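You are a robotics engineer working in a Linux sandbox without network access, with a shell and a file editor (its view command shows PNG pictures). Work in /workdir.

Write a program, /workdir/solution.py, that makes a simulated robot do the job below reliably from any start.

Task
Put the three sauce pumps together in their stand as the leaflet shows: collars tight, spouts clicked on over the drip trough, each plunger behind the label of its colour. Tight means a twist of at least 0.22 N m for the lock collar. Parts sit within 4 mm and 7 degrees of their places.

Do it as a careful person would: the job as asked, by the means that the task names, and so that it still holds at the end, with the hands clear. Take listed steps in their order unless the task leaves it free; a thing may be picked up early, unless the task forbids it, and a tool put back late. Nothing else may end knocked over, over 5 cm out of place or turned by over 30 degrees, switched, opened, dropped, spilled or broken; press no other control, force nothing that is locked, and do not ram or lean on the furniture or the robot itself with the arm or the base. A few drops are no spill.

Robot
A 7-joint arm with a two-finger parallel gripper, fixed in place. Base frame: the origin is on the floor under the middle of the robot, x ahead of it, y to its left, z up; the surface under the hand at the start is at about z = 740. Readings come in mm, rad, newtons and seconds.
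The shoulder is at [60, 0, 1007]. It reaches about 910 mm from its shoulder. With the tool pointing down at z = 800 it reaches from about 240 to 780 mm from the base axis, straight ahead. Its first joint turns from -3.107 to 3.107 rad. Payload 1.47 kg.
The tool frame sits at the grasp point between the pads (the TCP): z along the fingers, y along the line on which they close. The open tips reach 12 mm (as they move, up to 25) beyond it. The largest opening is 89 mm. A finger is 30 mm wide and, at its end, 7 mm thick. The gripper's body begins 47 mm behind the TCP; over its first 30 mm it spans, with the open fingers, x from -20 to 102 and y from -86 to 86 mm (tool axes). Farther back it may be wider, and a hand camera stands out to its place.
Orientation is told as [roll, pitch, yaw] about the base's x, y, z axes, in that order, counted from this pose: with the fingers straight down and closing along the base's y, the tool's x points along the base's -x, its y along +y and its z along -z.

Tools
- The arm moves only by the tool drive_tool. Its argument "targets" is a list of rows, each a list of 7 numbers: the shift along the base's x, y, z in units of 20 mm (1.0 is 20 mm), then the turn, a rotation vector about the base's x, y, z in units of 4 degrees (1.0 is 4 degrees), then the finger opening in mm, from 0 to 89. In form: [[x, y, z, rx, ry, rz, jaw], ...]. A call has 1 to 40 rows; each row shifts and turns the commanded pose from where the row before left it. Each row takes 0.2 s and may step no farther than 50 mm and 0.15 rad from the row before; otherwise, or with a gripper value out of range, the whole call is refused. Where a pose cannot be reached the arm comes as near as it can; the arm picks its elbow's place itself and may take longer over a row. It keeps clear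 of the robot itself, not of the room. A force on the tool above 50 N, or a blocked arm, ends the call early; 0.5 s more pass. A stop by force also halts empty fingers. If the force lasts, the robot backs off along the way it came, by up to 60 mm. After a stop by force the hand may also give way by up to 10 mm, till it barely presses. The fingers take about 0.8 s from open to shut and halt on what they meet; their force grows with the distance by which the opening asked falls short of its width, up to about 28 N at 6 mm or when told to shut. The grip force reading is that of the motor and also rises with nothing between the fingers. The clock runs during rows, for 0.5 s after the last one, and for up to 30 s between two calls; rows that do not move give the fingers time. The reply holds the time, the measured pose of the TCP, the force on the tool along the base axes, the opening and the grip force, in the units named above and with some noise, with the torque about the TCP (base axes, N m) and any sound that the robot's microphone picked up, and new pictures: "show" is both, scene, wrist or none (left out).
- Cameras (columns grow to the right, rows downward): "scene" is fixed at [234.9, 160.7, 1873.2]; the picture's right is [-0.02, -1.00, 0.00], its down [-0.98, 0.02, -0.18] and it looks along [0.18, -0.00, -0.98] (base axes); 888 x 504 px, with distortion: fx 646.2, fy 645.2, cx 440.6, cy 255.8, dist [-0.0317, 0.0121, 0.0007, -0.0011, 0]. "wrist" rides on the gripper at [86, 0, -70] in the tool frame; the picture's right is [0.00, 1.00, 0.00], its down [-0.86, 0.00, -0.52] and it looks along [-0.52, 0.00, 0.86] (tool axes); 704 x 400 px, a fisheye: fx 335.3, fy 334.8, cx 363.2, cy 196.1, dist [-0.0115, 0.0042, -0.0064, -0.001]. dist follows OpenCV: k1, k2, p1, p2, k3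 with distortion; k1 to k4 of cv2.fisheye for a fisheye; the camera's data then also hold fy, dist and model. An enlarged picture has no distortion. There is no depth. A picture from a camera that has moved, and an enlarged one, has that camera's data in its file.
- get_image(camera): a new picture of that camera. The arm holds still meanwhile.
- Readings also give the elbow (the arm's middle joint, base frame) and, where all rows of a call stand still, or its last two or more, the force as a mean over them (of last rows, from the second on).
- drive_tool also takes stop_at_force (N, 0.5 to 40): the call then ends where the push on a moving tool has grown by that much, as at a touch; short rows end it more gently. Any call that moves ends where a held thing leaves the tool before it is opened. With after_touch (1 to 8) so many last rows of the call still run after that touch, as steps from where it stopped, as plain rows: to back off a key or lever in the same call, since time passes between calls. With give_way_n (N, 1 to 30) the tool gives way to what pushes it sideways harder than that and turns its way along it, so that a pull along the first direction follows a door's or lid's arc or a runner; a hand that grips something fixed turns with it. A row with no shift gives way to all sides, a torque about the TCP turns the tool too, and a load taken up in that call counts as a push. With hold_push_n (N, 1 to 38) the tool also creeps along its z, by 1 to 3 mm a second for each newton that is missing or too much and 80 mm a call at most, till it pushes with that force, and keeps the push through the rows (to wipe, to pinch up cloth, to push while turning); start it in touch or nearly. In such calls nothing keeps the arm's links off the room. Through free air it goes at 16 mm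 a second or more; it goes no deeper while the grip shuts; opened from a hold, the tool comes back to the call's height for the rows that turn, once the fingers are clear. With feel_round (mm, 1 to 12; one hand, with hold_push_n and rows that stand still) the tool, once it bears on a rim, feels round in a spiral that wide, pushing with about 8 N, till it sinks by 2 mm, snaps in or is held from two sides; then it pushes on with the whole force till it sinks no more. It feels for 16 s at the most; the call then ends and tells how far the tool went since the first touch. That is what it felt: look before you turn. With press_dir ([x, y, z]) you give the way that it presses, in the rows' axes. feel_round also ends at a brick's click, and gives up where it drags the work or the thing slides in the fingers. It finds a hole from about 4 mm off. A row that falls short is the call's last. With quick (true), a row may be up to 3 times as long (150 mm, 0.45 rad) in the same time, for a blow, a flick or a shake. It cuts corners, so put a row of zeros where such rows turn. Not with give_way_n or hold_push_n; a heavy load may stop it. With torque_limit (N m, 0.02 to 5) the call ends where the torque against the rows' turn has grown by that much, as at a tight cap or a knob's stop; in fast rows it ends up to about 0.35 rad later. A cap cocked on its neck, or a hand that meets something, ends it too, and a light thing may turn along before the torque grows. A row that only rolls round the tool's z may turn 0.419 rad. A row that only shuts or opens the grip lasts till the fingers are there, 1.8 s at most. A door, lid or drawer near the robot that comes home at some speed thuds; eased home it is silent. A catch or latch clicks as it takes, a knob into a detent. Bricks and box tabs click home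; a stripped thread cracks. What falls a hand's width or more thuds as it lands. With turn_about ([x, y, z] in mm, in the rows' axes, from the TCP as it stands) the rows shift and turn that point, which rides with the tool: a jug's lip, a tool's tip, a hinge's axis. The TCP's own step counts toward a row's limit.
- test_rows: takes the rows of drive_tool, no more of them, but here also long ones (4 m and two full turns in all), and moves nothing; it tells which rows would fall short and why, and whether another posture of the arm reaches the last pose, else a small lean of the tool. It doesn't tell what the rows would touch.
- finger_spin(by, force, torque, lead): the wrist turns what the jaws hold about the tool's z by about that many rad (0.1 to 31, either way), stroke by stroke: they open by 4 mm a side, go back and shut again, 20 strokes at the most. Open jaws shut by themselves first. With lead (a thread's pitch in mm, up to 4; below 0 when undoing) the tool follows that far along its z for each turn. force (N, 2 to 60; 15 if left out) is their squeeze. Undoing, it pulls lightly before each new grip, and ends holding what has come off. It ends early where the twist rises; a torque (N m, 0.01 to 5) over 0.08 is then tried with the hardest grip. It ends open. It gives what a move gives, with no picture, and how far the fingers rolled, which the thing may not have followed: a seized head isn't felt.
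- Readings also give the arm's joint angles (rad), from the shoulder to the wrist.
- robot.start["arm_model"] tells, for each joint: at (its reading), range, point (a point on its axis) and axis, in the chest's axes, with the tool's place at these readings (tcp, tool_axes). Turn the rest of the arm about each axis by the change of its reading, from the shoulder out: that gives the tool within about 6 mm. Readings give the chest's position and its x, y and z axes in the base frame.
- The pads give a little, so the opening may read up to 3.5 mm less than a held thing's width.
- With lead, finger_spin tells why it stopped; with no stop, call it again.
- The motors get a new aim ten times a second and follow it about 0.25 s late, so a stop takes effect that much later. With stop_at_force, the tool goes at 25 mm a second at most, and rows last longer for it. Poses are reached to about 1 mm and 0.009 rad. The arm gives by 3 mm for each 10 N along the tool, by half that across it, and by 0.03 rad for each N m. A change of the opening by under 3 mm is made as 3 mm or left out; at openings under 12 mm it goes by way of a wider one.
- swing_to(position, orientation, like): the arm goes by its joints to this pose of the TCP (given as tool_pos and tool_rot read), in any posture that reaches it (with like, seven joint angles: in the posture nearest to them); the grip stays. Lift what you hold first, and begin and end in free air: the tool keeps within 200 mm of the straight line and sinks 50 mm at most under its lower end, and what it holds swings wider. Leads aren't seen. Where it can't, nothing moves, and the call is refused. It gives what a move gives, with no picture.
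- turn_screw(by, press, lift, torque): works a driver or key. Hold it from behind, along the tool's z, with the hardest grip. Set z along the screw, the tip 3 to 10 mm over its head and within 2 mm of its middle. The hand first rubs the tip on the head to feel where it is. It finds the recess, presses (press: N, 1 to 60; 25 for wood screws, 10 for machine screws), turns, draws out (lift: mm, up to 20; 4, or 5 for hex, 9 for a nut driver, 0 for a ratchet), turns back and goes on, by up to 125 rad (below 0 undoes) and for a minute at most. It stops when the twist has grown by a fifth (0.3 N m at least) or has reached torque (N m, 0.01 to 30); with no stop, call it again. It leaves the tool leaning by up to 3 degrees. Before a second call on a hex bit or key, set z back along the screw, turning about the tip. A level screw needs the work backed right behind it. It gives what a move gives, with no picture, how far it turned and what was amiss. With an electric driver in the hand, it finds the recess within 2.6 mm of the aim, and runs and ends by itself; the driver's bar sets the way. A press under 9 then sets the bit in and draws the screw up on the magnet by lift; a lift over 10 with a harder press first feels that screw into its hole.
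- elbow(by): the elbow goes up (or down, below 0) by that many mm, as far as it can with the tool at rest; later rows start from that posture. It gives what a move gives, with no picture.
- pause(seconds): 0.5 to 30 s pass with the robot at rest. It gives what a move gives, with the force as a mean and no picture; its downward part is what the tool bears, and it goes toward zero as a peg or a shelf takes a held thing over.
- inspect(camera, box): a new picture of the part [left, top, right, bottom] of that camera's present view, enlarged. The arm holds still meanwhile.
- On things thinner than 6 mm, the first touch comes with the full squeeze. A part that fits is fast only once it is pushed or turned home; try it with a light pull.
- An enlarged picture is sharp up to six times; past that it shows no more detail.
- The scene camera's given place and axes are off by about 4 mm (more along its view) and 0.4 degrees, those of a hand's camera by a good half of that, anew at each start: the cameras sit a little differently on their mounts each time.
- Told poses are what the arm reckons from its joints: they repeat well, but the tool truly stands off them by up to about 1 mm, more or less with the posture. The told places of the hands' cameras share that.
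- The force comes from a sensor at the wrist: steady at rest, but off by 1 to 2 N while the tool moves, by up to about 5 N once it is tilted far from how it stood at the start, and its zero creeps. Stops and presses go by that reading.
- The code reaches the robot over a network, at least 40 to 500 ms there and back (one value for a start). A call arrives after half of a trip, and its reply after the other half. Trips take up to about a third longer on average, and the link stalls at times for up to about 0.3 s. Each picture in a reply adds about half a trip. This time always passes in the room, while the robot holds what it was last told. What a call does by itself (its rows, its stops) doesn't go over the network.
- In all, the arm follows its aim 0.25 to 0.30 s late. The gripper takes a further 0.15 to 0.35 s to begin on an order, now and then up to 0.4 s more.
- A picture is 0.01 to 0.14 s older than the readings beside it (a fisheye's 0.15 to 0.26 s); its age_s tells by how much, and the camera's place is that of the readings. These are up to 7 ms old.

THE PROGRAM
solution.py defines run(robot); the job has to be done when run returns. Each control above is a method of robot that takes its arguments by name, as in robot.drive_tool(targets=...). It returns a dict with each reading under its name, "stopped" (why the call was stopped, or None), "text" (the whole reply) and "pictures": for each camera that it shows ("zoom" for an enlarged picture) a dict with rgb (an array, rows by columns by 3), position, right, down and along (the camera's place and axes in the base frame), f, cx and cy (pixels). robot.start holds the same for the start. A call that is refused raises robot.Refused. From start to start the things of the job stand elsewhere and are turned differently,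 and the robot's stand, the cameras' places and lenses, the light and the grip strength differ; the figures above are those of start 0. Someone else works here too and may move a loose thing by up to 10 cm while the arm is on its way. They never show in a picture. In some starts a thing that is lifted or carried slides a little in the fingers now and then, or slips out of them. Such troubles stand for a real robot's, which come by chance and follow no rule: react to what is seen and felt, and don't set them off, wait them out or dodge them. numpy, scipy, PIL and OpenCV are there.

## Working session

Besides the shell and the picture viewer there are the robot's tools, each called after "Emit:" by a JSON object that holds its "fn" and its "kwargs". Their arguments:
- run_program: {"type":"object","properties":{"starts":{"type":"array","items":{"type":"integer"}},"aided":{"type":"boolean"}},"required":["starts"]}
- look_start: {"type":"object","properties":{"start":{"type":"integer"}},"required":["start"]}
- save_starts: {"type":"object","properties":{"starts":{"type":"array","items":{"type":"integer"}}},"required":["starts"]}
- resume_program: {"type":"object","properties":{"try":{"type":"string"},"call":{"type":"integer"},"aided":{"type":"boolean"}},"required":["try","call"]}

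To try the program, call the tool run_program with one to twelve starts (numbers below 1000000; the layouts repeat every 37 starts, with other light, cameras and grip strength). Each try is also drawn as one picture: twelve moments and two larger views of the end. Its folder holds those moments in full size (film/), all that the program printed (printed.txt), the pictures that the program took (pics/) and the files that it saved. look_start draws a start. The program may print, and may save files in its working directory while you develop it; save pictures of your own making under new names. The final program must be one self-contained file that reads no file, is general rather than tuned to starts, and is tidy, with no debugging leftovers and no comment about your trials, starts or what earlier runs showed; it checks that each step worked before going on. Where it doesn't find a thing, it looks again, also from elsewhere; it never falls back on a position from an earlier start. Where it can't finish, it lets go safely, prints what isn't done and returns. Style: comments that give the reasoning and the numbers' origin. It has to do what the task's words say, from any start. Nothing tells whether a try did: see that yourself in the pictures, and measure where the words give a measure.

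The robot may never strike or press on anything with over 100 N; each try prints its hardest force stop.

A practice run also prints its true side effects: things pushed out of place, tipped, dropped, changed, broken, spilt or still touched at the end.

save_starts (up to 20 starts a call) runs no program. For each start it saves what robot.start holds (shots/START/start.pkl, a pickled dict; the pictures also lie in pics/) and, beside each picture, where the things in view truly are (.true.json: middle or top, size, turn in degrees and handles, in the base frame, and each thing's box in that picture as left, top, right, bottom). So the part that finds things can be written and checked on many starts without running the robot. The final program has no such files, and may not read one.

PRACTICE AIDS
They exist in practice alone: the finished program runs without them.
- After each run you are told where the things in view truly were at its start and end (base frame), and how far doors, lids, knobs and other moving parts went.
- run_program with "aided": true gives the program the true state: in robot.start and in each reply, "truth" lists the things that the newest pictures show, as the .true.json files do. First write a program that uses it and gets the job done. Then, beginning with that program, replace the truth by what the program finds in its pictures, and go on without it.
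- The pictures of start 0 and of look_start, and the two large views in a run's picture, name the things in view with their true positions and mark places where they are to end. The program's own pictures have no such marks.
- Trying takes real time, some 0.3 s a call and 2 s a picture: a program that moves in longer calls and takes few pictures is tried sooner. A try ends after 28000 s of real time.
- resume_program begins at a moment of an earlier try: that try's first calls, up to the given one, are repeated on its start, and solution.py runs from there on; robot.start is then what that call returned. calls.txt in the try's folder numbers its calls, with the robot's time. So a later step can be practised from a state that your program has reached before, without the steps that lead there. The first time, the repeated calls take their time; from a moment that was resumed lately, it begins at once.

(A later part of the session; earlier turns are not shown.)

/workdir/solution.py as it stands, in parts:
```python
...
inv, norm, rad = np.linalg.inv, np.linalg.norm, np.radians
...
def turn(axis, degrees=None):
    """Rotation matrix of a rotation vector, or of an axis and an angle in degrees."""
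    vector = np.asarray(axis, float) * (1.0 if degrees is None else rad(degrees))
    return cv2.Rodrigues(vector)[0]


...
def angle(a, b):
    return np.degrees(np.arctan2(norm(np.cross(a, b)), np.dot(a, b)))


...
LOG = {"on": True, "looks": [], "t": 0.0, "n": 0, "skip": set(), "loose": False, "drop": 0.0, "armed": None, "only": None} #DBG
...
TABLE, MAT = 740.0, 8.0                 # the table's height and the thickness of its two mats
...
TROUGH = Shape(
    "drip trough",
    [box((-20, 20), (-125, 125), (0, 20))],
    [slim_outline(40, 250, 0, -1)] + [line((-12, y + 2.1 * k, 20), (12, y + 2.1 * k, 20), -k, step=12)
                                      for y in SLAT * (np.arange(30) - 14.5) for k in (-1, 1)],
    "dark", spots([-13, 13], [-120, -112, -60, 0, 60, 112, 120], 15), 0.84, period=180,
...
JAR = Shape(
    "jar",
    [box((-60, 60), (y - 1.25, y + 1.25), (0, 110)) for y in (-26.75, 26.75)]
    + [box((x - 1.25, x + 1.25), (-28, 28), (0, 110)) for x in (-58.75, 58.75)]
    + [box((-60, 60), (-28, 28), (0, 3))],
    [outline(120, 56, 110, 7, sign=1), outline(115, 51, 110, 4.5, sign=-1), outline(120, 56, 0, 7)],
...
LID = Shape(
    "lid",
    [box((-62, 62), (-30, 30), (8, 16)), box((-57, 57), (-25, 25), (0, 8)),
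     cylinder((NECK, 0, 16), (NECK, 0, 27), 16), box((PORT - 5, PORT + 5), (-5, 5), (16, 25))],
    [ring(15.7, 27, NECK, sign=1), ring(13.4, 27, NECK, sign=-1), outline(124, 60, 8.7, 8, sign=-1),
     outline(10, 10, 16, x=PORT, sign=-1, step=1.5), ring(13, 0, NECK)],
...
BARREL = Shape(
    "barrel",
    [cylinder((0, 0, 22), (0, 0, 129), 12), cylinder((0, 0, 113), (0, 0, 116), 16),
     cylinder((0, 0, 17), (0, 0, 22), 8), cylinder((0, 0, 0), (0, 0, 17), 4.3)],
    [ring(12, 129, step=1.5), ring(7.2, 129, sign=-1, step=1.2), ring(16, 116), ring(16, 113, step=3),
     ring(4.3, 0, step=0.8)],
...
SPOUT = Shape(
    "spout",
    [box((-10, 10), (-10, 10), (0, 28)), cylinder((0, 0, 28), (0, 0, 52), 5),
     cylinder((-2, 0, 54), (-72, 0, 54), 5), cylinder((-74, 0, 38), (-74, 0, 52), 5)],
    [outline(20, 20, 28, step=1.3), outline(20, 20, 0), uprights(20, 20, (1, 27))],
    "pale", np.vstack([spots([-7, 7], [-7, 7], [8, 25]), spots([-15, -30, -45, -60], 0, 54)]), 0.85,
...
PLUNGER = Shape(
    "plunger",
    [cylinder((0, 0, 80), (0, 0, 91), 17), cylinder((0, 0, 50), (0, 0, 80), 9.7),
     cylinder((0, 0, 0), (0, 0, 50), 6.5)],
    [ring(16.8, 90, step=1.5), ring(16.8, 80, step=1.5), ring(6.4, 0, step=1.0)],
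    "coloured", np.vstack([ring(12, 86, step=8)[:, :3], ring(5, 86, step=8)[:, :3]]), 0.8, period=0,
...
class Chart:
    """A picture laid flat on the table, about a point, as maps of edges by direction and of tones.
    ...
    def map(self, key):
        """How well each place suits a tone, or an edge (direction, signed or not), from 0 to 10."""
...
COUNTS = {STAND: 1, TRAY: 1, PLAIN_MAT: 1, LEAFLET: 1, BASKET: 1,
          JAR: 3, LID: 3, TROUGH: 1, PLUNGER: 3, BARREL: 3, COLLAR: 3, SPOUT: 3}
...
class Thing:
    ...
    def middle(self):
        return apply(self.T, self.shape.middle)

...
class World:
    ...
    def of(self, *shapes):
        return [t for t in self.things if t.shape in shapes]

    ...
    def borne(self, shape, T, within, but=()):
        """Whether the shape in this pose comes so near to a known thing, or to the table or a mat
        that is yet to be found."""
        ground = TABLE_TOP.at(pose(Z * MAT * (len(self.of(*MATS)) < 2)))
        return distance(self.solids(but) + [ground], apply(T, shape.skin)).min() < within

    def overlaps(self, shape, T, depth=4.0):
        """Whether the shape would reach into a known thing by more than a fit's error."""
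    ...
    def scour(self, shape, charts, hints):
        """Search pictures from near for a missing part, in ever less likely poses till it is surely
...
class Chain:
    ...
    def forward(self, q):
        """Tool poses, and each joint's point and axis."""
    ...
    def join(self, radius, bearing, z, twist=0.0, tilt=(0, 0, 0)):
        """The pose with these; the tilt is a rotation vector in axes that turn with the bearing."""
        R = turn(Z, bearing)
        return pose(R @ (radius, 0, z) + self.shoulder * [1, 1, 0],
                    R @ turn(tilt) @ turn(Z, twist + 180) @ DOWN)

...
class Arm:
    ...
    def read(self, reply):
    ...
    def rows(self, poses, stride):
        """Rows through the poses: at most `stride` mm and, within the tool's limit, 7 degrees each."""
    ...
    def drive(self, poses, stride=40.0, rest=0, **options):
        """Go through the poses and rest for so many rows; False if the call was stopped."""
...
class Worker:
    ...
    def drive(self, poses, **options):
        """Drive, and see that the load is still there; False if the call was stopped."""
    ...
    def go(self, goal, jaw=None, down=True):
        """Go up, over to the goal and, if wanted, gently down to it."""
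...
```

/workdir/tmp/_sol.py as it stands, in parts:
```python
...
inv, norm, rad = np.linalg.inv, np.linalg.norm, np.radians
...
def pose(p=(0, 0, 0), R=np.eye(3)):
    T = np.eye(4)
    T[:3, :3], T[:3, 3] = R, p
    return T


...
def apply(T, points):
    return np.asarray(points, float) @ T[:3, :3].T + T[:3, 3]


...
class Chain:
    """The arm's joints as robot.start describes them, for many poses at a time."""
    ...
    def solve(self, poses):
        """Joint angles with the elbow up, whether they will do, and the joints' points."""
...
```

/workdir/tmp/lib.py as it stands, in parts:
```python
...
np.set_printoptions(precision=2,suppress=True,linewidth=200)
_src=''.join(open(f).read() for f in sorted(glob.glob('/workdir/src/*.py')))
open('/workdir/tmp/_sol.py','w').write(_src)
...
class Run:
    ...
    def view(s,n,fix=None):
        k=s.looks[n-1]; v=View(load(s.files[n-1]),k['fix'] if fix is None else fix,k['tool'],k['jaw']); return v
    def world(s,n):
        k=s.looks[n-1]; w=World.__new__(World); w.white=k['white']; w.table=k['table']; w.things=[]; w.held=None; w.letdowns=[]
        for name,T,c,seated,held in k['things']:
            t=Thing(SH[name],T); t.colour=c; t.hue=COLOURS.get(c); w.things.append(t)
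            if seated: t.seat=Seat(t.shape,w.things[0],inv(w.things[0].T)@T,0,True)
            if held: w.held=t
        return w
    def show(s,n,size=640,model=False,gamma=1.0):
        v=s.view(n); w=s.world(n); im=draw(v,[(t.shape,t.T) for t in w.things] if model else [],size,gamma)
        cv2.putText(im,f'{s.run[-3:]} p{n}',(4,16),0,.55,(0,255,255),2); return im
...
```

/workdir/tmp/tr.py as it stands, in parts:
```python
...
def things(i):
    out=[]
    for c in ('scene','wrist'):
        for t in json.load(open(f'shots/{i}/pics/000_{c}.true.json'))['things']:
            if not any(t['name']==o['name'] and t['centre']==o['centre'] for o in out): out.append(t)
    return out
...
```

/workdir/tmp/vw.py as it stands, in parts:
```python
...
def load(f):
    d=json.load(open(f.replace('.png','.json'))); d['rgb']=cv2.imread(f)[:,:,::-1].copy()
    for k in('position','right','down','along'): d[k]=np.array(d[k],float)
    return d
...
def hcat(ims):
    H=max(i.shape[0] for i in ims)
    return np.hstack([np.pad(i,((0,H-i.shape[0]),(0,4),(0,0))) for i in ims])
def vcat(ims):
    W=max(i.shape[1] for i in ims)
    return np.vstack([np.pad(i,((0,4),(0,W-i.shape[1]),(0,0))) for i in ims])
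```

View /workdir/tmp/a.png

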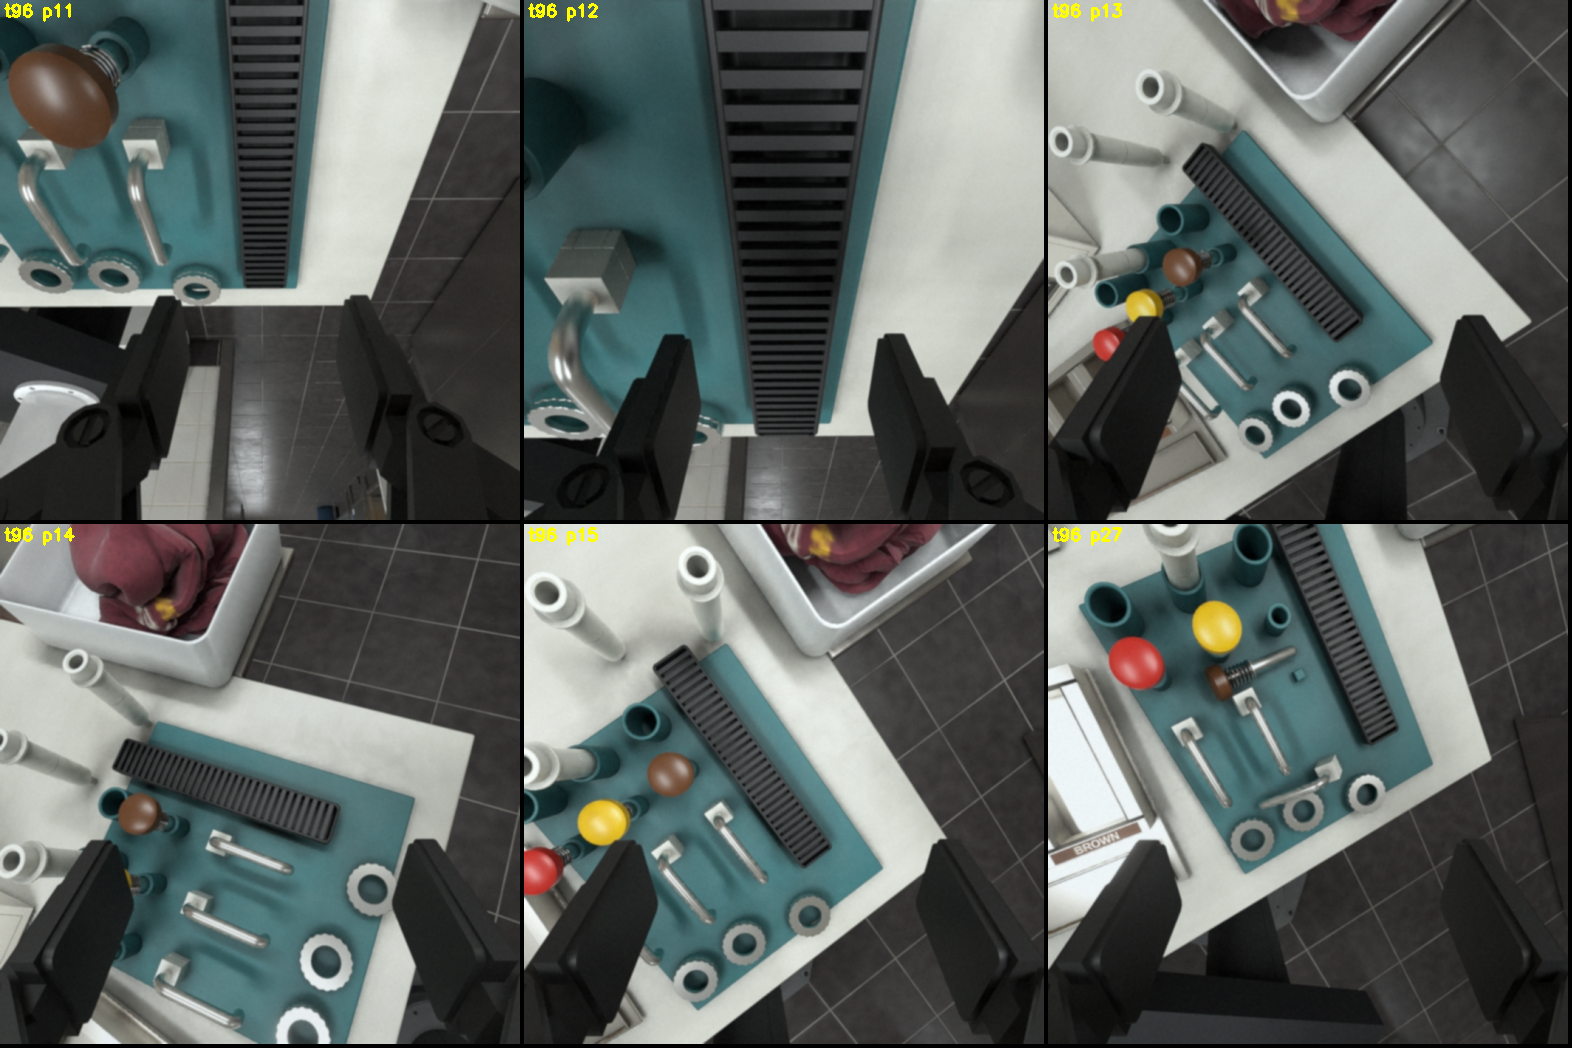

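```bash
cd /workdir; grep -n -E "TROUBLE|found|gone|plan|examined" runs/014_start76/log.txt | grep -vE "^[0-9]+:\[[0-9]+ p[0-7]\] found" | cut -d: -f2- | cut -c1-150 | sed -n '6,40p'; echo;  grep -n -E "TROUBLE|found|gone|plan |examined|followed" runs/014_start80/log.txt | grep -vE "^[0-9]+:\[[0-9]+ p[0-7]\] found" | cut -d: -f2- | cut -c1-150 | sed -n '13,60p'
```

```text
[46 p9] found jar [158.5, 797.0, 796.3] 0.18 0.98
[46 p9] found lid [90.5, 566.2, 764.4] 0.6 0.92
[46 p9] found lid [5.6, 616.1, 762.5] 0.87 0.83
[46 p9] found lid [-42.6, 703.4, 764.0] 7.26 0.74
[46 p9] found drip trough [573.5, 176.0, 754.9] 0.33 1.05
[46 p9] found yellow plunger [524.5, 321.7, 798.8] 1.62 1.12
[46 p9] found brown plunger [569.0, 278.2, 796.2] 2.19 1.04
[46 p9] found red plunger [480.2, 365.5, 793.6] 0.33 1.0
[46 p9] found barrel [518.5, 403.6, 812.3] 0.15 0.94
[46 p9] found barrel [662.9, 372.9, 804.1] 0.22 0.86
[46 p9] found barrel [733.6, 307.1, 804.2] 0.06 0.85
[46 p9] found collar [395.6, 192.9, 755.7] 0.22 1.01
[46 p9] found collar [351.5, 236.6, 755.5] 0.16 1.02
[46 p9] found collar [438.9, 149.4, 755.6] 0.1 1.02
[46 p9] found spout [505.8, 213.9, 777.4] 0.26 0.85
[46 p9] found spout [417.2, 302.2, 777.1] 0.93 0.82
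[46 p9] found spout [462.0, 257.9, 777.4] 0.75 0.79
[46 p9] found mat [75.0, 696.6, 744.6] 0.34 1.78
[46 p9] plan drip trough [573.6, 176.1, 757.7] final [220.1, 414.8, 748.6] 0.18 cost 4.26 w 40 54.0 lean 0 0 twist 26 62
[117 p13] plan jar [189.5, 694.4, 802.7] final [369.6, 426.6, 748.4] 0.0 cost 1.52 w 56 70.0 lean 15 15 twist -32 -13
[158 p17] plan jar [158.1, 796.9, 802.3] final [309.8, 494.1, 748.4] 0.0 cost 5.53 w 56 70.0 lean 30 30 twist -43 -22
[201 p21] plan jar [60.3, 813.5, 802.7] final [250.8, 563.3, 748.4] 0.0 cost 5.3 w 56 70.0 lean 30 30 twist -45 -33
[240 p25] plan lid [5.7, 615.9, 762.0] final [369.5, 428.2, 850.9] 0.0 cost 4.12 w 60 74.0 lean 0 0 twist -39 -13
[264 p27] TROUBLE the lid slipped out of the fingers
[274 p30] found lid [204.1, 454.9, 780.6] 174.78 0.74
[274 p30] examined [267.8, 451.7, 895.8] missing [] 140.78
[274 p30] plan lid [-40.6, 702.7, 763.6] final [369.6, 427.5, 850.9] 0.0 cost 4.28 w 60 74.0 lean 6 0 twist -52 -13
[345 p34] plan lid [89.7, 566.3, 761.8] final [309.7, 494.0, 850.9] 0.0 cost 5.19 w 60 74.0 lean 0 0 twist 135 -21
[390 p38] TROUBLE there is no way to take hold of the lid
[401 p41] gone? lid [202.6, 453.1, 784.6] 0.68
[401 p41] found lid [203.1, 446.4, 779.7] 177.06 0.76
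[401 p41] examined [204.1, 454.9, 780.6] missing [] 247.69
[401 p41] TROUBLE there is no way to take hold of the lid
[444 p44] gone? lid [204.1, 446.5, 782.1] 0.7
[444 p44] found lid [203.5, 445.5, 778.2] 179.06 0.74

[708 p56] plan collar [423.4, 94.1, 755.5] final [480.2, 293.2, 876.6] 0.0 cost 2.53 w 45.6 59.6 lean 0 0 twist 1 -7
[823 p60] plan spout [576.7, 71.2, 776.9] final [312.2, 382.9, 866.4] 0.0 cost 3.08 w 20 34.0 lean 16 15 twist 35 -14
[865 p64] plan spout [534.2, 114.6, 777.5] final [374.0, 318.3, 866.4] 0.0 cost 3.18 w 20 34.0 lean 15 15 twist 32 -3
[908 p68] plan spout [488.1, 161.0, 777.4] final [437.2, 253.2, 866.4] 0.0 cost 3.35 w 20 34.0 lean 15 15 twist 21 9
[930 p70] TROUBLE the spout slipped out of the fingers
[945 p73] found spout [483.8, 153.8, 762.3] 28.38 0.86
[945 p73] examined [488.5, 159.4, 866.9] missing [] 160.27
[945 p73] plan spout [483.8, 153.8, 762.3] final [437.2, 253.2, 866.4] 0.0 cost 3.43 w 20 34.0 lean 13 15 twist 23 9
[1063 p78] TROUBLE the spout does not go home
[1102 p83] examined [437.2, 252.6, 866.4] missing [] 163.48
[1102 p83] plan spout [88.2, 478.6, 761.8] final [437.2, 252.6, 866.4] 0.0 cost 5.42 w 20 34.0 lean 44 15 twist 42 10
[1121 p85] TROUBLE the fingers stopped 23 mm short of the spout
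[1139 p88] stand followed [375.2, 319.6, 740.6] [np.float64(0.13)]
[1139 p88] gone? spout [86.6, 479.7, 761.8] 0.78
[1139 p88] found spout [87.2, 479.4, 760.6] 26.56 0.82
[1139 p88] examined [85.4, 479.7, 761.8] missing [] 208.96
[1139 p88] plan spout [87.2, 479.4, 760.6] final [433.7, 250.5, 866.6] 0.17 cost 3.81 w 20 34.0 lean 12 15 twist 41 9
[1211 p92] plan red plunger [551.6, 221.7, 795.5] final [354.5, 421.4, 847.5] 0.17 cost 0.98 w 34 48.0 lean 0 0 twist -9 3
[1238 p95] TROUBLE the barrel is not where it was
[1241 p95] TROUBLE the red plunger slipped out of the fingers
[1252 p98] stand followed [376.3, 320.7, 740.8] [np.float64(0.19)]
[1252 p98] found red plunger [554.5, 222.5, 796.9] 2.41 1.03
[1252 p98] found barrel [356.7, 216.5, 797.8] 86.53 0.7
[1252 p98] examined [551.4, 221.8, 890.2] missing [] 232.47
[1277 p101] stand followed [380.7, 331.0, 740.2] [np.float64(0.16), np.float64(1.06), np.float64(0.59), np.float64(0.86), np.float64(0.64), np.float64
[1277 p101] gone? barrel [356.7, 216.5, 797.8] 0.18
[1277 p101] found drip trough [319.2, 272.6, 762.3] 176.46 0.99
[1277 p101] found barrel [370.1, 383.2, 801.9] 86.94 0.7
[1277 p101] examined [354.5, 421.4, 831.5] missing ['barrel'] 271.44
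[1321 p104] gone? barrel [370.1, 383.2, 801.9] 0.41
[1321 p104] examined [303.9, 359.3, 791.0] missing ['barrel'] 291.36
[1351 p107] found barrel [368.1, 378.9, 805.1] 93.56 0.69
[1351 p107] examined [443.6, 332.7, 816.6] missing ['barrel'] 309.94
[1402 p115] examined [812.5, -53.0, 757.4] missing ['barrel'] 323.21
[1425 p118] examined [388.1, 223.9, 798.2] missing ['barrel'] 342.83
[1458 p121] examined [-147.3, 543.3, 754.0] missing ['barrel'] 348.19
[1496 p128] gone? drip trough [313.6, 276.8, 756.9] 0.98
[1496 p128] gone? barrel [371.0, 379.3, 800.2] 0.42
[1496 p128] found drip trough [314.8, 277.3, 758.0] 0.1 0
[1496 p128] examined [347.2, 289.9, 804.3] missing ['barrel'] 373.21
[1530 p131] examined [543.1, -144.7, 753.4] missing ['barrel'] 377.99
[1542 p134] found drip trough [314.7, 276.8, 759.3] 177.76 1.06
[1542 p134] found barrel [434.4, 317.8, 801.3] 89.09 0.74
[1542 p134] examined [479.7, 247.5, 797.6] missing ['barrel'] 409.18
[1542 p134] found barrel [345.9, 265.7, 917.7] 89.56 0.67
[1542 p134] plan drip trough [314.7, 276.8, 759.3] REST [88.3, 480.0, 768.8] 179.97 cost 10.64 w 40 47.0 lean 30 30 twist -82 38
[1577 p135] TROUBLE the drip trough needs another plan
[1577 p135] TROUBLE there is no way to take hold of the drip trough
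```

```bash
cd /workdir; grep -E "^\[(9[4-9][0-9]|1[01][0-9][0-9]|12[0-4][0-9]) " runs/014_start80/log.txt | cut -c1-135 | grep -vE "sits|refined|found|examined" | head -60; python3 - <<'EOF'
import sys; sys.path.insert(0,'tmp')
from lib import *
A,B=Run('014_start76'),Run('014_start80')
cv2.imwrite('tmp/a.png',vcat([hcat([A.show(28,520),A.show(30,520),A.show(41,520)]),hcat([B.show(76,520,1),B.show(78,520,1),B.show(95,520,1)])]))
EOF
```

```text
[945 p73] plan spout [483.8, 153.8, 762.3] final [437.2, 253.2, 866.4] 0.0 cost 3.43 w 20 34.0 lean 13 15 twist 23 9
[994 p75] gripped [-0.1, -0.1, -0.1] 20.1 [0.3, -0.3, 0.1]
[1000 p76] load spout 0.61 0.98 [-4.7, -0.0, 1.0] [0.1, 4.5, -0.1]
[1000 p76] base lid 0.99 [-1.3, -1.8, -0.6] 1.57
[1009 p76]   arm [450.7, 265.4, 900.4] 20.1 [-0.6, -0.6, 0.4] stopped in row 10: the force on the tool changed by as much as was ask []
[1009 p76] lowered [-0.5, 0.4, -0.1] [-0.6, -0.6, 0.4]
[1011 p76]   arm [450.8, 265.3, 900.3] 20.1 [-0.6, -0.4, 2.4] stopped in row 5: the force on the tool changed by as much as was aske []
[1013 p76]   arm [450.8, 265.3, 900.2] 20.1 [-0.4, -0.4, 3.2] stopped in row 6: the force on the tool changed by as much as was aske []
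[1019 p77] load spout 1.09 1.09 [-0.6, 0.3, -0.2] [-0.7, -0.2, 0.1]
[1019 p77] base lid 0.94 [1.1, 1.5, -0.7] -0.79
[1028 p77]   arm [451.8, 267.3, 905.7] 20.1 [0.3, 0.4, 0.1] stopped in row 8: the force on the tool changed by as much as was aske []
[1028 p77] firmer [-0.7, 0.2, 5.6] [0.3, 0.4, 0.1]
[1031 p77]   arm [451.1, 265.8, 899.5] 20.1 [0.3, 0.0, 1.6] stopped in row 9: it sank and bears again, or is held from two sides;  []
[1031 p77] felt [-1.4, -1.3, -0.6] [0.3, 0.0, 1.6]
[1032 p77]   arm [451.1, 265.8, 899.4] 20.1 [-0.3, -0.6, 2.5] stopped in row 3: the force on the tool changed by as much as was aske []
[1032 p77] lowered [-1.4, -1.3, -0.7] [-0.3, -0.6, 2.5]
[1034 p77]   arm [451.1, 265.9, 899.4] 20.1 [-0.2, 0.0, 3.3] stopped in row 5: the force on the tool changed by as much as was aske []
[1036 p77]   arm [451.1, 265.9, 899.4] 20.1 [-0.1, -0.5, 2.9] stopped in row 6: the force on the tool changed by as much as was aske []
[1038 p77]   arm [451.2, 266.0, 899.2] 20.1 [-0.4, -0.8, 3.5] stopped in row 7: the force on the tool changed by as much as was aske []
[1042 p78] load spout 0.96 0.96 [-0.3, -0.3, -0.1] [-0.4, -0.1, 0.1]
[1042 p78] base lid 0.92 [-0.1, -0.1, -0.6] -0.3
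[1051 p78]   arm [452.7, 266.8, 906.2] 20.1 [0.1, -0.2, 0.3] stopped in row 7: the force on the tool changed by as much as was aske []
[1051 p78] firmer [-0.1, -0.1, 6.4] [0.1, -0.2, 0.3]
[1054 p78]   arm [451.1, 266.0, 899.5] 20.1 [0.3, -0.1, 0.9] stopped in row 10: it sank and bears again, or is held from two sides; []
[1054 p78] felt [-1.7, -0.9, -0.3] [0.3, -0.1, 0.9]
[1055 p78]   arm [451.1, 266.0, 899.4] 20.1 [-0.2, -0.5, 2.5] stopped in row 3: the force on the tool changed by as much as was aske []
[1055 p78] lowered [-1.7, -0.9, -0.4] [-0.2, -0.5, 2.5]
[1057 p78]   arm [451.2, 265.9, 899.4] 20.1 [-0.4, -0.4, 2.8] stopped in row 5: the force on the tool changed by as much as was aske []
[1059 p78]   arm [451.2, 266.0, 899.4] 20.1 [0.1, -0.4, 3.1] stopped in row 6: the force on the tool changed by as much as was aske []
[1062 p78]   arm [451.3, 265.9, 899.3] 20.1 [-0.7, -0.5, 3.0] stopped in row 7: the force on the tool changed by as much as was aske []
[1063 p78] TROUBLE the spout does not go home
[1070 p79] load spout 0.98 0.98 [0.8, -0.9, -0.2] [-0.1, 0.4, -0.1]
[1080 p79]   arm [57.9, 515.8, 788.1] 20.1 [0.7, -0.6, 0.6] stopped in row 8: the force on the tool changed by as much as was aske []
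[1080 p79] lowered [-0.4, 0.7, -4.8] [0.7, -0.6, 0.6]
[1102 p83] plan spout [88.2, 478.6, 761.8] final [437.2, 252.6, 866.4] 0.0 cost 5.42 w 20 34.0 lean 44 15 twist 42 10
[1118 p85]   arm [82.7, 492.5, 798.5] 34.5 [0.7, -1.5, 0.5] stopped in row 10: the arm was blocked (forearm on something outside); ['he
[1121 p85] TROUBLE the fingers stopped 23 mm short of the spout
[1139 p88] stand followed [375.2, 319.6, 740.6] [np.float64(0.13)]
[1139 p88] gone? spout [86.6, 479.7, 761.8] 0.78
[1139 p88] plan spout [87.2, 479.4, 760.6] final [433.7, 250.5, 866.6] 0.17 cost 3.81 w 20 34.0 lean 12 15 twist 41 9
[1186 p90] gripped [-0.1, -0.7, 0.7] 20.1 [0.3, -0.5, 0.2]
[1194 p91] load spout 0.85 0.85 [-1.7, 0.3, 0.7] [-0.2, -0.2, 0.1]
[1194 p91] base lid 0.98 [2.0, 5.5, -0.6] -2.92
[1204 p91]   arm [434.7, 257.8, 902.1] 20.1 [0.3, 0.7, 0.5] stopped in row 10: the force on the tool changed by as much as was ask []
[1204 p91] lowered [0.4, -0.0, 0.4] [0.3, 0.7, 0.5]
[1205 p91]   arm [435.2, 258.4, 902.1] 20.1 [-0.1, 0.2, 1.3] stopped in row 5: the force on the tool changed by as much as was aske []
[1208 p91]   arm [435.0, 258.0, 900.6] 20.1 [0.4, 0.8, 0.8] stopped in row 7: the force on the tool changed by as much as was aske ['he
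[1211 p92] plan red plunger [551.6, 221.7, 795.5] final [354.5, 421.4, 847.5] 0.17 cost 0.98 w 34 48.0 lean 0 0 twist -9 3
[1231 p94] gripped [0.2, 0.3, 0.4] 33.6 [0.1, 0.1, 0.2]
[1238 p95] load red plunger 1.16 1.16 [-1.4, 0.1, 1.1] [0.2, -0.7, -0.0]
[1238 p95] base barrel 0.31 [-2.0, -0.6, 0.0] 0.0
[1238 p95] TROUBLE the barrel is not where it was
[1241 p95]   arm [552.1, 222.5, 945.2] 24.3 [0.2, 0.0, 0.0] stopped in row 12: the held thing left the tool; the commanded pose is ['he
[1241 p95] TROUBLE the red plunger slipped out of the fingers
```

View /workdir/tmp/a.png

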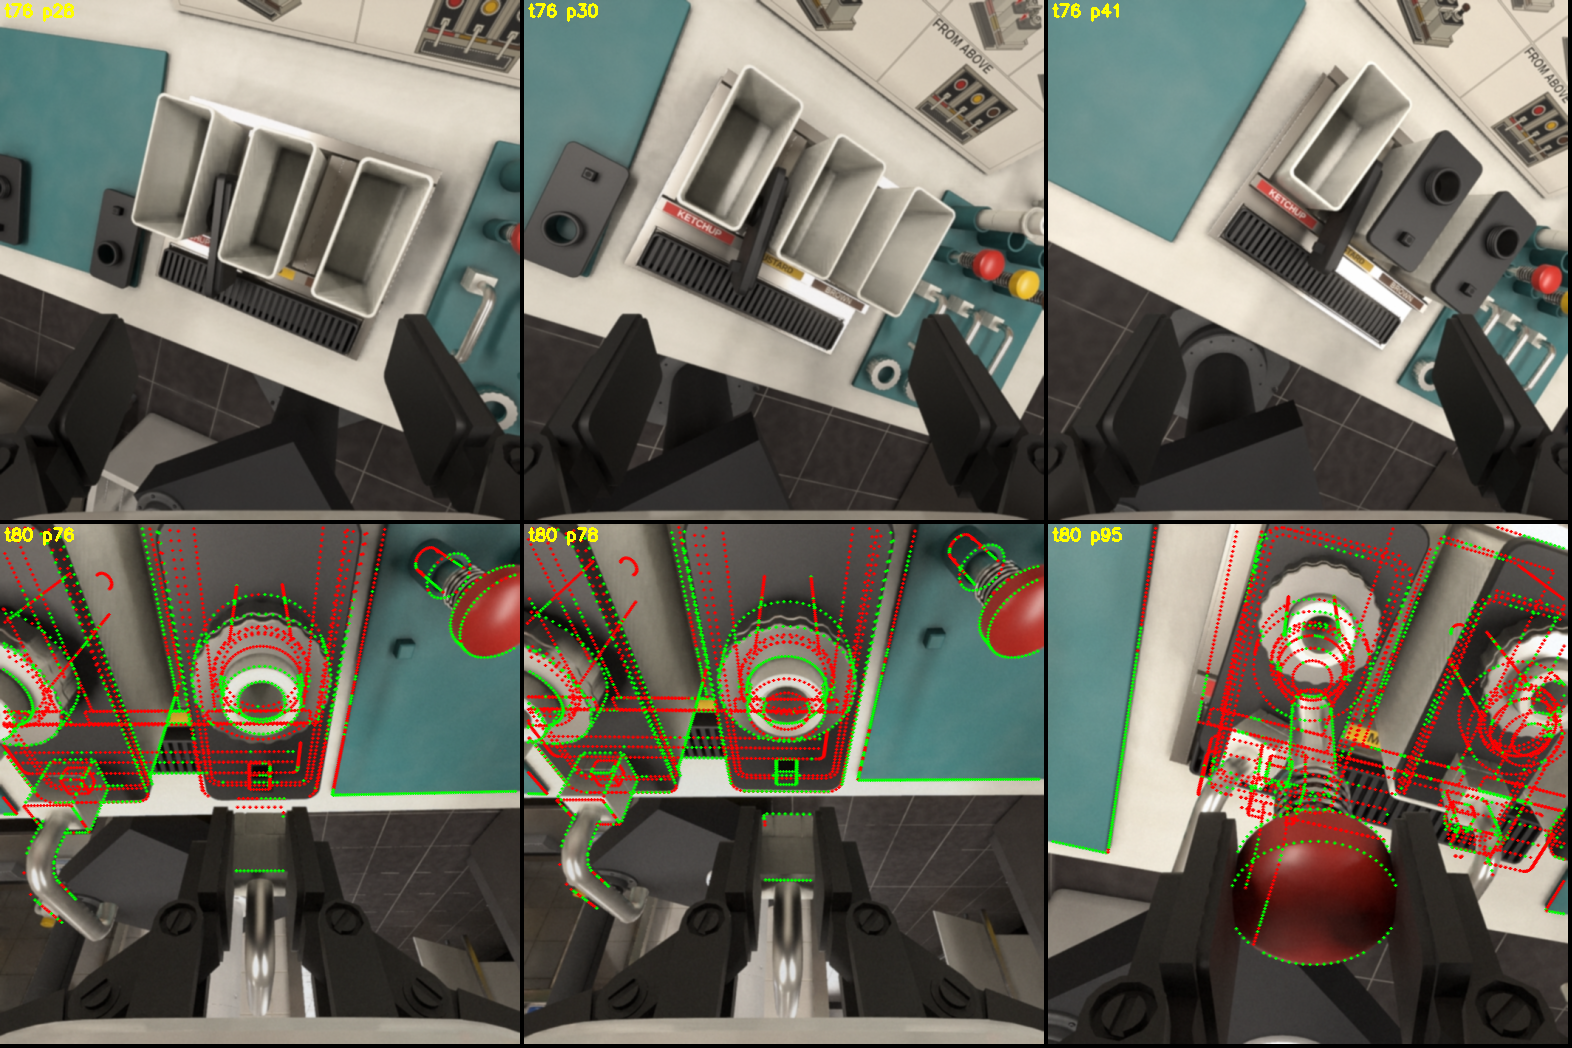

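```bash
cd /workdir; grep -n -E " 11[01][0-9]\.[0-9]|t=11[01]" runs/014_start80/calls.txt | cut -c1-260 | head -20; grep -E "blocked" runs/014_start*/log.txt | cut -c1-200; grep -c . runs/014_start80/calls.txt; grep -A6 -E "plan barrel" runs/014_start93/log.txt | grep -B5 -A1 -E "TROUBLE" | cut -c1-170; cat > tmp/x.py <<'EOF'
from lib import *
R=Run('014_start80'); d=pickle.load(open('shots/6/start.pkl','rb')); ch=Chain(d)
T=R.looks[84]['tool']; print(T)
for T in (T,pose((82.7,492.5,798.5),T[:3,:3])):
    q,fine,pts=ch.solve([T]); print(q,fine); print(pts[0])
print(apply(inv(ch.tool),ch.points))
EOF
python3 tmp/x.py
```

```text
495:495 1101.6 s drive_tool
496:496 1101.8 s inspect
497:497 1107.1 s drive_tool
498:498 1107.3 s inspect
499:499 1112.3 s drive_tool
500:500 1112.5 s inspect
501:501 1113.9 s drive_tool
502:502 1117.5 s drive_tool
503:503 1118.8 s drive_tool
runs/014_start80/log.txt:[1118 p85]   arm [82.7, 492.5, 798.5] 34.5 [0.7, -1.5, 0.5] stopped in row 10: the arm was blocked (forearm on something outside); ['heard: pop']
897
[484 p45]   arm [51.2, 476.4, 780.9] 24.1 [0.3, -0.3, 0.6] stopped in row 6: the force on the tool changed by as much as was aske []
[484 p45] lowered [-0.3, 0.9, 0.1] [0.3, -0.3, 0.6]
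[488 p46] plan barrel [57.7, 481.8, 762.2] final [441.5, 327.4, 766.9] 0.0 cost 8.12 w 24 38.0 lean 42 45 twist -52 -56
[495 p47] refined barrel 0.97 [58.4, 482.7, 762.2] [0.8, 0.9, -0.0] 87.51
[501 p48] refined barrel 1.01 [58.4, 482.6, 762.4] [-0.1, -0.1, 0.2] 87.55
[509 p48] TROUBLE the fingers stopped 63 mm short of the barrel
[528 p51] gone? barrel [57.8, 481.9, 762.2] 0.97
[[ -0.47   0.76  -0.45  86.  ]
 [  0.54   0.65   0.53 474.9 ]
 [  0.7    0.    -0.72 821.8 ]
 [  0.     0.     0.     1.  ]]
[[ 1.36  0.16  0.    2.44  1.56  0.59 -2.31]] [ True]
[[  60.      0.11 1007.1 ]
 [  60.      0.11 1007.1 ]
 [  70.04   46.93 1296.15]
 [  80.81   97.62 1287.64]
 [ 131.51  335.4  1034.23]
 [ 131.51  335.4  1034.23]
 [ 153.97  395.45  929.07]]
[[ 1.38  0.27  0.    2.36  1.63  0.58 -2.38]] [ True]
[[  60.      0.11 1007.1 ]
 [  60.      0.11 1007.1 ]
 [  75.08   77.63 1289.25]
 [  84.67  127.31 1275.16]
 [ 129.17  357.1  1013.37]
 [ 129.17  357.1  1013.37]
 [ 150.67  413.05  905.77]]
[[ 397.42   74.54   59.09]
 [ 397.42   74.54   59.09]
 [ 375.05  277.65 -150.88]
 [ 332.15  253.77 -169.49]
 [  54.86   52.62 -246.74]
 [  54.86   52.62 -246.74]
 [   0.07   -0.   -149.8 ]]
```

```bash
cd /workdir; cat > tmp/x.py <<'EOF'
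from lib import *
A=Run('014_start80'); B=Run('014_start93')
P=[A.looks[n]['tool'] for n in range(79,85)]; P.append(pose((82.7,492.5,798.5),P[-1][:3,:3]))
Q=[B.looks[n]['tool'] for n in range(44,48)]; Q.append(Q[-1]@pose(50*Z))
s=''.join(open(f).read() for f in sorted(glob.glob('src/*.py')))
s+=f'''
P={[np.round(p,5).tolist() for p in P]}
Q={[np.round(p,5).tolist() for p in Q]}
def run(robot):
    w=Worker(robot); arm=w.arm; ch=arm.chain; LOG["on"]=False
    M=pose(ch.shoulder*[1,1,0],turn(Z,-125))@pose(-ch.shoulder*[1,1,0])
    def rep(tag,T):
        q,f,p=ch.solve([arm.T]); a=ch.forward(arm.joints[None])[1][0]
        print(tag,'err',round(norm(arm.p-T[:3,3]),1),'q',np.round(arm.joints,2).tolist(),'model',np.round(q[0],2).tolist(),'elbow dev',round(norm(p[0,3]-arm.elbow)),'wrist',apply(inv(M),a[4]).round().tolist(),arm.stopped[:60])
    for L in (P,Q):
        for k,T in enumerate(L):
            T=np.array(T); T=M@pose(T[:3,3],Rotation.from_matrix(T[:3,:3]).as_matrix())
            try:
                if k>=len(L)-2:
                    print(robot.test_rows(targets=arm.rows([T],10))["text"][:300])
                    arm.drive([T],stride=5,stop_at_force=7)
                else: w.go(T,35)
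            except Trouble as e: print(e)
            rep(k,T)
'''
open('solution.py','w').write(s)
EOF
python3 tmp/x.py
```

```text
(no output)
```

Emit:
{"fn": "run_program", "kwargs": {"starts": [80], "aided": true}}

```text
start 80: the program ran to its end; ended at 73 s after 27 calls; force stops 0; side effects: none; picture: runs/015_start80/film.png
truly, at the start (base frame, mm): sauce stand middle [378.0, 321.0, 759.0], turned -47.0 degrees; sauce jar middle [130.0, 639.0, 803.0], turned -48.0 degrees; sauce jar middle [189.0, 574.0, 803.0], turned -48.0 degrees; sauce jar middle [248.0, 508.0, 803.0], turned -48.0 degrees; pump lid middle [77.0, 473.0, 761.0], turned -48.0 degrees; pump lid middle [18.0, 539.0, 761.0], turned -48.0 degrees; pump barrel middle [590.0, 261.0, 812.0], turned -45.0 degrees; red plunger middle [552.0, 223.0, 794.0], turned -45.0 degrees; pump barrel middle [756.0, 208.0, 804.0], turned 101.0 degrees; yellow plunger middle [596.0, 179.0, 794.0], turned -45.0 degrees; pump lid middle [136.0, 408.0, 761.0], turned -48.0 degrees; pump barrel middle [727.0, 31.0, 804.0], turned 139.0 degrees; brown plunger middle [640.0, 135.0, 794.0], turned -45.0 degrees; drip trough middle [637.0, 29.0, 758.0], turned 43.0 degrees; lock collar middle [424.0, 95.0, 756.0], turned -45.0 degrees; pump spout middle [489.0, 160.0, 776.0], turned -45.0 degrees
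truly, at the end (base frame, mm): sauce stand middle [378.0, 321.0, 759.0], turned -47.0 degrees; sauce jar middle [130.0, 639.0, 803.0], turned -48.0 degrees; sauce jar middle [189.0, 574.0, 803.0], turned -48.0 degrees; sauce jar middle [248.0, 508.0, 803.0], turned -48.0 degrees; pump lid middle [77.0, 473.0, 761.0], turned -48.0 degrees; pump lid middle [18.0, 539.0, 761.0], turned -48.0 degrees; pump barrel middle [590.0, 261.0, 812.0], turned -45.0 degrees; red plunger middle [552.0, 223.0, 794.0], turned -45.0 degrees; pump barrel middle [756.0, 208.0, 804.0], turned 101.0 degrees; yellow plunger middle [596.0, 179.0, 794.0], turned -45.0 degrees; pump lid middle [136.0, 408.0, 761.0], turned -48.0 degrees; pump barrel middle [727.0, 31.0, 804.0], turned 139.0 degrees; brown plunger middle [640.0, 135.0, 794.0], turned -45.0 degrees; drip trough middle [637.0, 29.0, 758.0], turned 43.0 degrees; lock collar middle [424.0, 95.0, 756.0], turned -45.0 degrees; pump spout middle [489.0, 160.0, 776.0], turned -45.0 degrees
0 err 0.5 q [0.06, 0.35, -0.74, 2.13, 0.55, 0.73, -1.18] model [-0.66, 0.25, 0.0, 2.15, 0.21, 0.65, -0.94] elbow dev 62 wrist [61.0, 417.0, 1078.0] 
1 err 1.7 q [-0.83, -0.54, -0.87, 2.24, -0.2, 0.89, 0.14] model [-1.86, -0.32, 0.0, 2.23, 0.38, 0.93, -0.3] elbow dev 128 wrist [363.0, 69.0, 1251.0] 
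2 err 0.3 q [-2.06, -0.92, 0.74, 2.61, -0.01, 0.83, 1.38] model [-1.13, -0.64, 0.0, 2.55, -0.78, 1.1, 1.99] elbow dev 201 wrist [138.0, 207.0, 1202.0] 
3 err 1.2 q [-1.1, -0.5, -0.3, 2.37, -0.44, 0.84, 0.35] model [-1.46, -0.48, 0.0, 2.39, -0.23, 0.79, 0.18] elbow dev 48 wrist [264.0, 167.0, 1254.0] 
4 err 0.7 q [0.58, -0.63, -1.42, 2.56, 0.1, 0.26, -1.13] model [-0.85, -0.09, 0.0, 2.45, 1.19, 0.65, -1.89] elbow dev 180 wrist [166.0, 284.0, 1074.0] 
every row is in reach
5 err 0.4 q [0.94, -0.75, -1.84, 2.59, 0.05, -0.02, -1.28] model [-0.82, 0.17, 0.0, 2.43, 1.56, 0.59, -2.32] elbow dev 211 wrist [153.0, 285.0, 983.0] 
every row is in reach
6 err 0.7 q [1.09, -0.8, -1.97, 2.52, 0.05, -0.07, -1.3] model [-0.8, 0.27, 0.0, 2.36, 1.63, 0.58, -2.38] elbow dev 214 wrist [149.0, 303.0, 960.0] 
0 err 0.6 q [-0.28, 0.23, -0.33, 2.17, 0.15, 0.78, 0.67] model [-0.6, 0.22, 0.0, 2.18, 0.05, 0.77, 0.75] elbow dev 20 wrist [50.0, 404.0, 1084.0] 
1 err 0.5 q [-0.29, 0.26, -0.33, 2.14, 0.17, 0.8, 0.65] model [-0.61, 0.25, 0.0, 2.15, 0.05, 0.79, 0.73] elbow dev 23 wrist [53.0, 413.0, 1080.0] 
2 err 1.1 q [-0.18, -0.24, 0.05, 2.58, -1.01, 0.84, 1.98] model [-0.12, -0.24, 0.0, 2.58, -1.02, 0.85, 1.98] elbow dev 4 wrist [-72.0, 249.0, 1121.0] 
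every row is in reach
3 err 0.7 q [-0.21, -0.03, 0.05, 2.6, -1.26, 0.73, 2.27] model [-0.16, -0.03, 0.0, 2.6, -1.26, 0.73, 2.27] elbow dev 1 wrist [-69.0, 265.0, 1056.0] 
every row is in reach
4 err 0.9 q [-0.25, 0.13, -0.0, 2.53, -1.44, 0.67, 2.4] model [-0.26, 0.13, 0.0, 2.53, -1.44, 0.67, 2.4] elbow dev 1 wrist [-51.0, 298.0, 1022.0]
```

```bash
cd /workdir; cat src/*.py > solution.py; for s in 101 107 93; do grep -E "TROUBLE|found|examined|lead" runs/014_start$s/log.txt | grep -vE "^\[[0-9]+ p[0-7]\] found" | grep -vE "found (jar|collar|spout|tray|basket|leaflet|mat)" | cut -c1-120 | tail -7; echo; done; cat > tmp/cases.py <<'EOF'
from lib import *
import time
# run, last picture, number of pictures, place, shape, true middle (None: not there), true tilt
CASES=[('014_start76',30,3,(267.8,451.7),LID,(246,493,808),90),
('014_start76',41,3,(204,455),LID,(246,493,808),90),
('014_start80',73,3,(488.5,159.4),SPOUT,(484,154,762),28),
('014_start96',15,3,(607.8,70),TROUGH,(622,113,758),0),
('014_start96',20,3,(604.7,170.9),PLUNGER,(557,179,758),82),
('014_start96',36,3,(557,178),PLUNGER,(557,179,758),82),
('014_start90',13,3,(329,478),JAR,None,0),
('014_start85',15,3,(80,314),TROUGH,None,0),
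('014_start85',22,3,(557.6,189.7),PLUNGER,(559,192,760),82),
('014_start96',10,3,(137,755),JAR,(135,751,801),6),
('014_start90',10,3,(778,333),BARREL,(777,331,754),87),
]
def setup(c):
    run,n,k,place,shape,true,tilt=c
    R=Run(run); V=[R.view(i) for i in range(n-k+1,n+1)]; W=R.world(n)
    if len(W.of(shape))==COUNTS[shape]:
        W.things.remove(min((t for t in W.of(shape) if not t.seat),key=lambda t:norm(t.middle[:2]-place)))
    W.held=None
    return W,V,[Chart(v,W.white,np.array([*place,TABLE]),200) for v in V]
if __name__=='__main__':
    S.LOG['on']=False
    for i in map(int,sys.argv[1:]):
        c=CASES[i]; W,V,C=setup(c); t=time.time(); got=[]
        admit=W.admit
        def spy(sightings,views,least):
            got[:]=sightings; return admit(sightings,views,least)
        W.admit=spy; n=len(W.things); W0=list(W.things)
        W.scour(c[4],C,[])
        f=W.things[n:]; W.things=W0
        print(i,c[0],c[4].name,'%.0fs'%(time.time()-t),'FOUND' if f else 'none',*[(x.middle.round().tolist(),round(angle(x.T[:3,2],Z))) for x in f],'true',c[5],c[6])
        seen=[]
        for s in sorted(got,key=lambda s:-s.worth):
            if any(np.abs(s.skin-o.skin).max()<4 for o in seen): continue
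            seen.append(s); ok=c[5] is not None and norm(s.middle-c[5])<9 and abs(angle(s.T[:3,2],Z)-c[6])<15
            if len(seen)<=4 or ok: print('    ','*' if ok else ' ',s.middle.round(),round(angle(s.T[:3,2],Z)),'score %.2f n %d worth %.1f'%(s.score,s.points,s.worth),'vet %.2f'%W.vetted(s,V).score if hasattr(W,'vetted') else '',W.overlaps(s.shape,s.T),W.borne(s.shape,s.T,6))
EOF
(python3 tmp/cases.py 0 3 4 7 9 > tmp/o1.txt 2>&1 & python3 tmp/cases.py 1 2 5 6 8 10 > tmp/o2.txt 2>&1; wait); cat tmp/o1.txt tmp/o2.txt
```

```text
[281 p29] TROUBLE the lid slipped out of the fingers
[288 p32] found lid [299.0, 407.6, 871.9] 0.56 0.92
[288 p32] examined [310.9, 394.1, 898.0] missing [] 87.82
[1116 p91] examined [434.8, 388.6, 759.5] missing [] 119.79

[34 p7] lead plunger [651.4, 190.1, 760.4] 0.73 8.09
[73 p10] found brown plunger [652.3, 190.2, 763.6] 80.65 0.73
[73 p10] examined [651.4, 190.1, 760.4] missing [] 44.43
[1010 p80] TROUBLE the yellow plunger slipped out of the fingers
[1020 p83] found yellow plunger [592.4, 251.9, 796.5] 0.16 1.14
[1020 p83] examined [593.7, 252.5, 815.4] missing [] 80.53
[1162 p98] examined [367.4, 389.4, 758.7] missing [] 90.08

[77 p10] found barrel [676.2, 308.7, 753.7] 87.01 1.03
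[77 p10] found barrel [802.0, 306.1, 753.1] 87.36 0.99
[77 p10] examined [677.2, 308.8, 753.2] missing [] 36.24
[509 p48] TROUBLE the fingers stopped 63 mm short of the barrel
[528 p51] found barrel [58.0, 482.0, 762.2] 87.58 0.97
[528 p51] examined [58.4, 482.6, 762.4] missing [] 61.7
[1370 p102] examined [340.9, 355.8, 759.4] missing [] 97.98

0 014_start76 lid 106s FOUND ([350.0, 431.0, 793.0], 178) true (246, 493, 808) 90
       [ 88. 567. 756.] 179 score 1.12 n 274 worth 13.6  True True
       [229. 426. 776.] 177 score 0.82 n 494 worth 11.6  True True
       [ 95. 561. 752.] 9 score 1.17 n 167 worth 11.3  True True
       [228. 427. 776.] 177 score 0.81 n 488 worth 11.2  True True
3 014_start96 drip trough 10s FOUND ([622.0, 114.0, 757.0], 180) true (622, 113, 758) 0
       [622. 114. 757.] 180 score 1.07 n 572 worth 18.4  False True
     * [622. 115. 757.] 1 score 0.94 n 783 worth 17.9  False True
       [669. -39. 783.] 89 score 0.87 n 420 worth 11.8  True True
       [674. -34. 783.] 89 score 0.88 n 414 worth 11.7  True True
4 014_start96 plunger 17s FOUND ([555.0, 181.0, 760.0], 83) true (557, 179, 758) 82
     * [555. 181. 760.] 83 score 0.72 n 405 worth 8.4  False True
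     * [557. 181. 757.] 80 score 0.74 n 346 worth 8.2  False True
       [581. 152. 753.] 92 score 0.76 n 255 worth 7.3  True True
     * [557. 181. 756.] 72 score 0.66 n 272 worth 5.9  True True
     * [555. 176. 763.] 85 score 0.59 n 399 worth 5.8  False True
     * [561. 176. 763.] 67 score 0.57 n 321 worth 4.8  False True
7 014_start85 drip trough 7s FOUND ([94.0, 301.0, 761.0], 96) true None 0
       [ 94. 301. 761.] 96 score 0.93 n 546 worth 14.7  False True
       [ -5. 400. 759.] 95 score 0.85 n 470 worth 12.0  False True
       [ 69. 326. 763.] 95 score 0.82 n 486 worth 11.4  False True
       [128. 267. 760.] 95 score 0.79 n 457 worth 10.6  False True
9 014_start96 jar 2s FOUND ([134.0, 753.0, 799.0], 6) true (135, 751, 801) 6
     * [134. 753. 799.] 6 score 1.12 n 1046 worth 26.4  False True
       [134. 753. 799.] 174 score 1.07 n 657 worth 19.8  False True
       [132. 751. 806.] 93 score 0.83 n 652 worth 13.4  False True
       [135. 750. 804.] 88 score 0.76 n 683 worth 12.0  False True
1 014_start76 lid 107s FOUND ([251.0, 393.0, 786.0], 176) true (246, 493, 808) 90
       [203. 446. 777.] 179 score 0.76 n 652 worth 11.6  True True
       [251. 393. 786.] 176 score 0.75 n 590 worth 10.8  False True
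       [188. 469. 784.] 176 score 0.70 n 604 worth 9.9  False True
       [226. 422. 777.] 176 score 0.70 n 608 worth 9.9  True True
2 014_start80 spout 91s FOUND ([484.0, 154.0, 762.0], 28) true (484, 154, 762) 28
     * [484. 154. 762.] 28 score 0.86 n 535 worth 12.9  False True
     * [483. 153. 770.] 24 score 0.68 n 545 worth 8.9  False True
       [397. 207. 806.] 10 score 0.64 n 546 worth 7.8  False False
       [481. 153. 775.] 10 score 0.61 n 520 worth 7.0  False True
5 014_start96 plunger 12s FOUND ([557.0, 180.0, 753.0], 82) true (557, 179, 758) 82
     * [557. 180. 753.] 82 score 0.76 n 341 worth 8.4  False True
     * [558. 179. 763.] 69 score 0.60 n 382 worth 5.9  False True
       [580. 156. 748.] 87 score 0.73 n 180 worth 5.8  True True
       [597. 254. 821.] 3 score 0.59 n 252 worth 4.7  True True
6 014_start90 jar 46s FOUND ([347.0, 463.0, 805.0], 136) true None 0
       [336. 479. 786.] 96 score 0.85 n 578 worth 13.1  True True
       [372. 449. 787.] 92 score 0.78 n 698 worth 12.6  True True
       [354. 465. 786.] 95 score 0.79 n 612 worth 12.0  True True
       [347. 463. 805.] 136 score 0.73 n 705 worth 11.3  False True
8 014_start85 plunger 17s FOUND ([557.0, 193.0, 758.0], 83) true (559, 192, 760) 82
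     * [557. 193. 758.] 83 score 0.71 n 433 worth 8.5  False True
     * [557. 194. 753.] 80 score 0.77 n 318 worth 8.4  False True
     * [556. 190. 759.] 80 score 0.63 n 445 worth 6.9  False True
       [561. 194. 770.] 84 score 0.56 n 458 worth 5.5  False True
10 014_start90 barrel 2s FOUND ([777.0, 333.0, 754.0], 87) true (777, 331, 754) 87
     * [777. 333. 754.] 87 score 0.94 n 750 worth 17.6  False True
       [768. 320. 754.] 88 score 0.66 n 756 worth 10.0  False True
       [727. 537. 756.] 103 score 0.65 n 416 worth 7.1  True True
       [633. 438. 765.] 97 score 0.42 n 436 worth 2.4  False True
```

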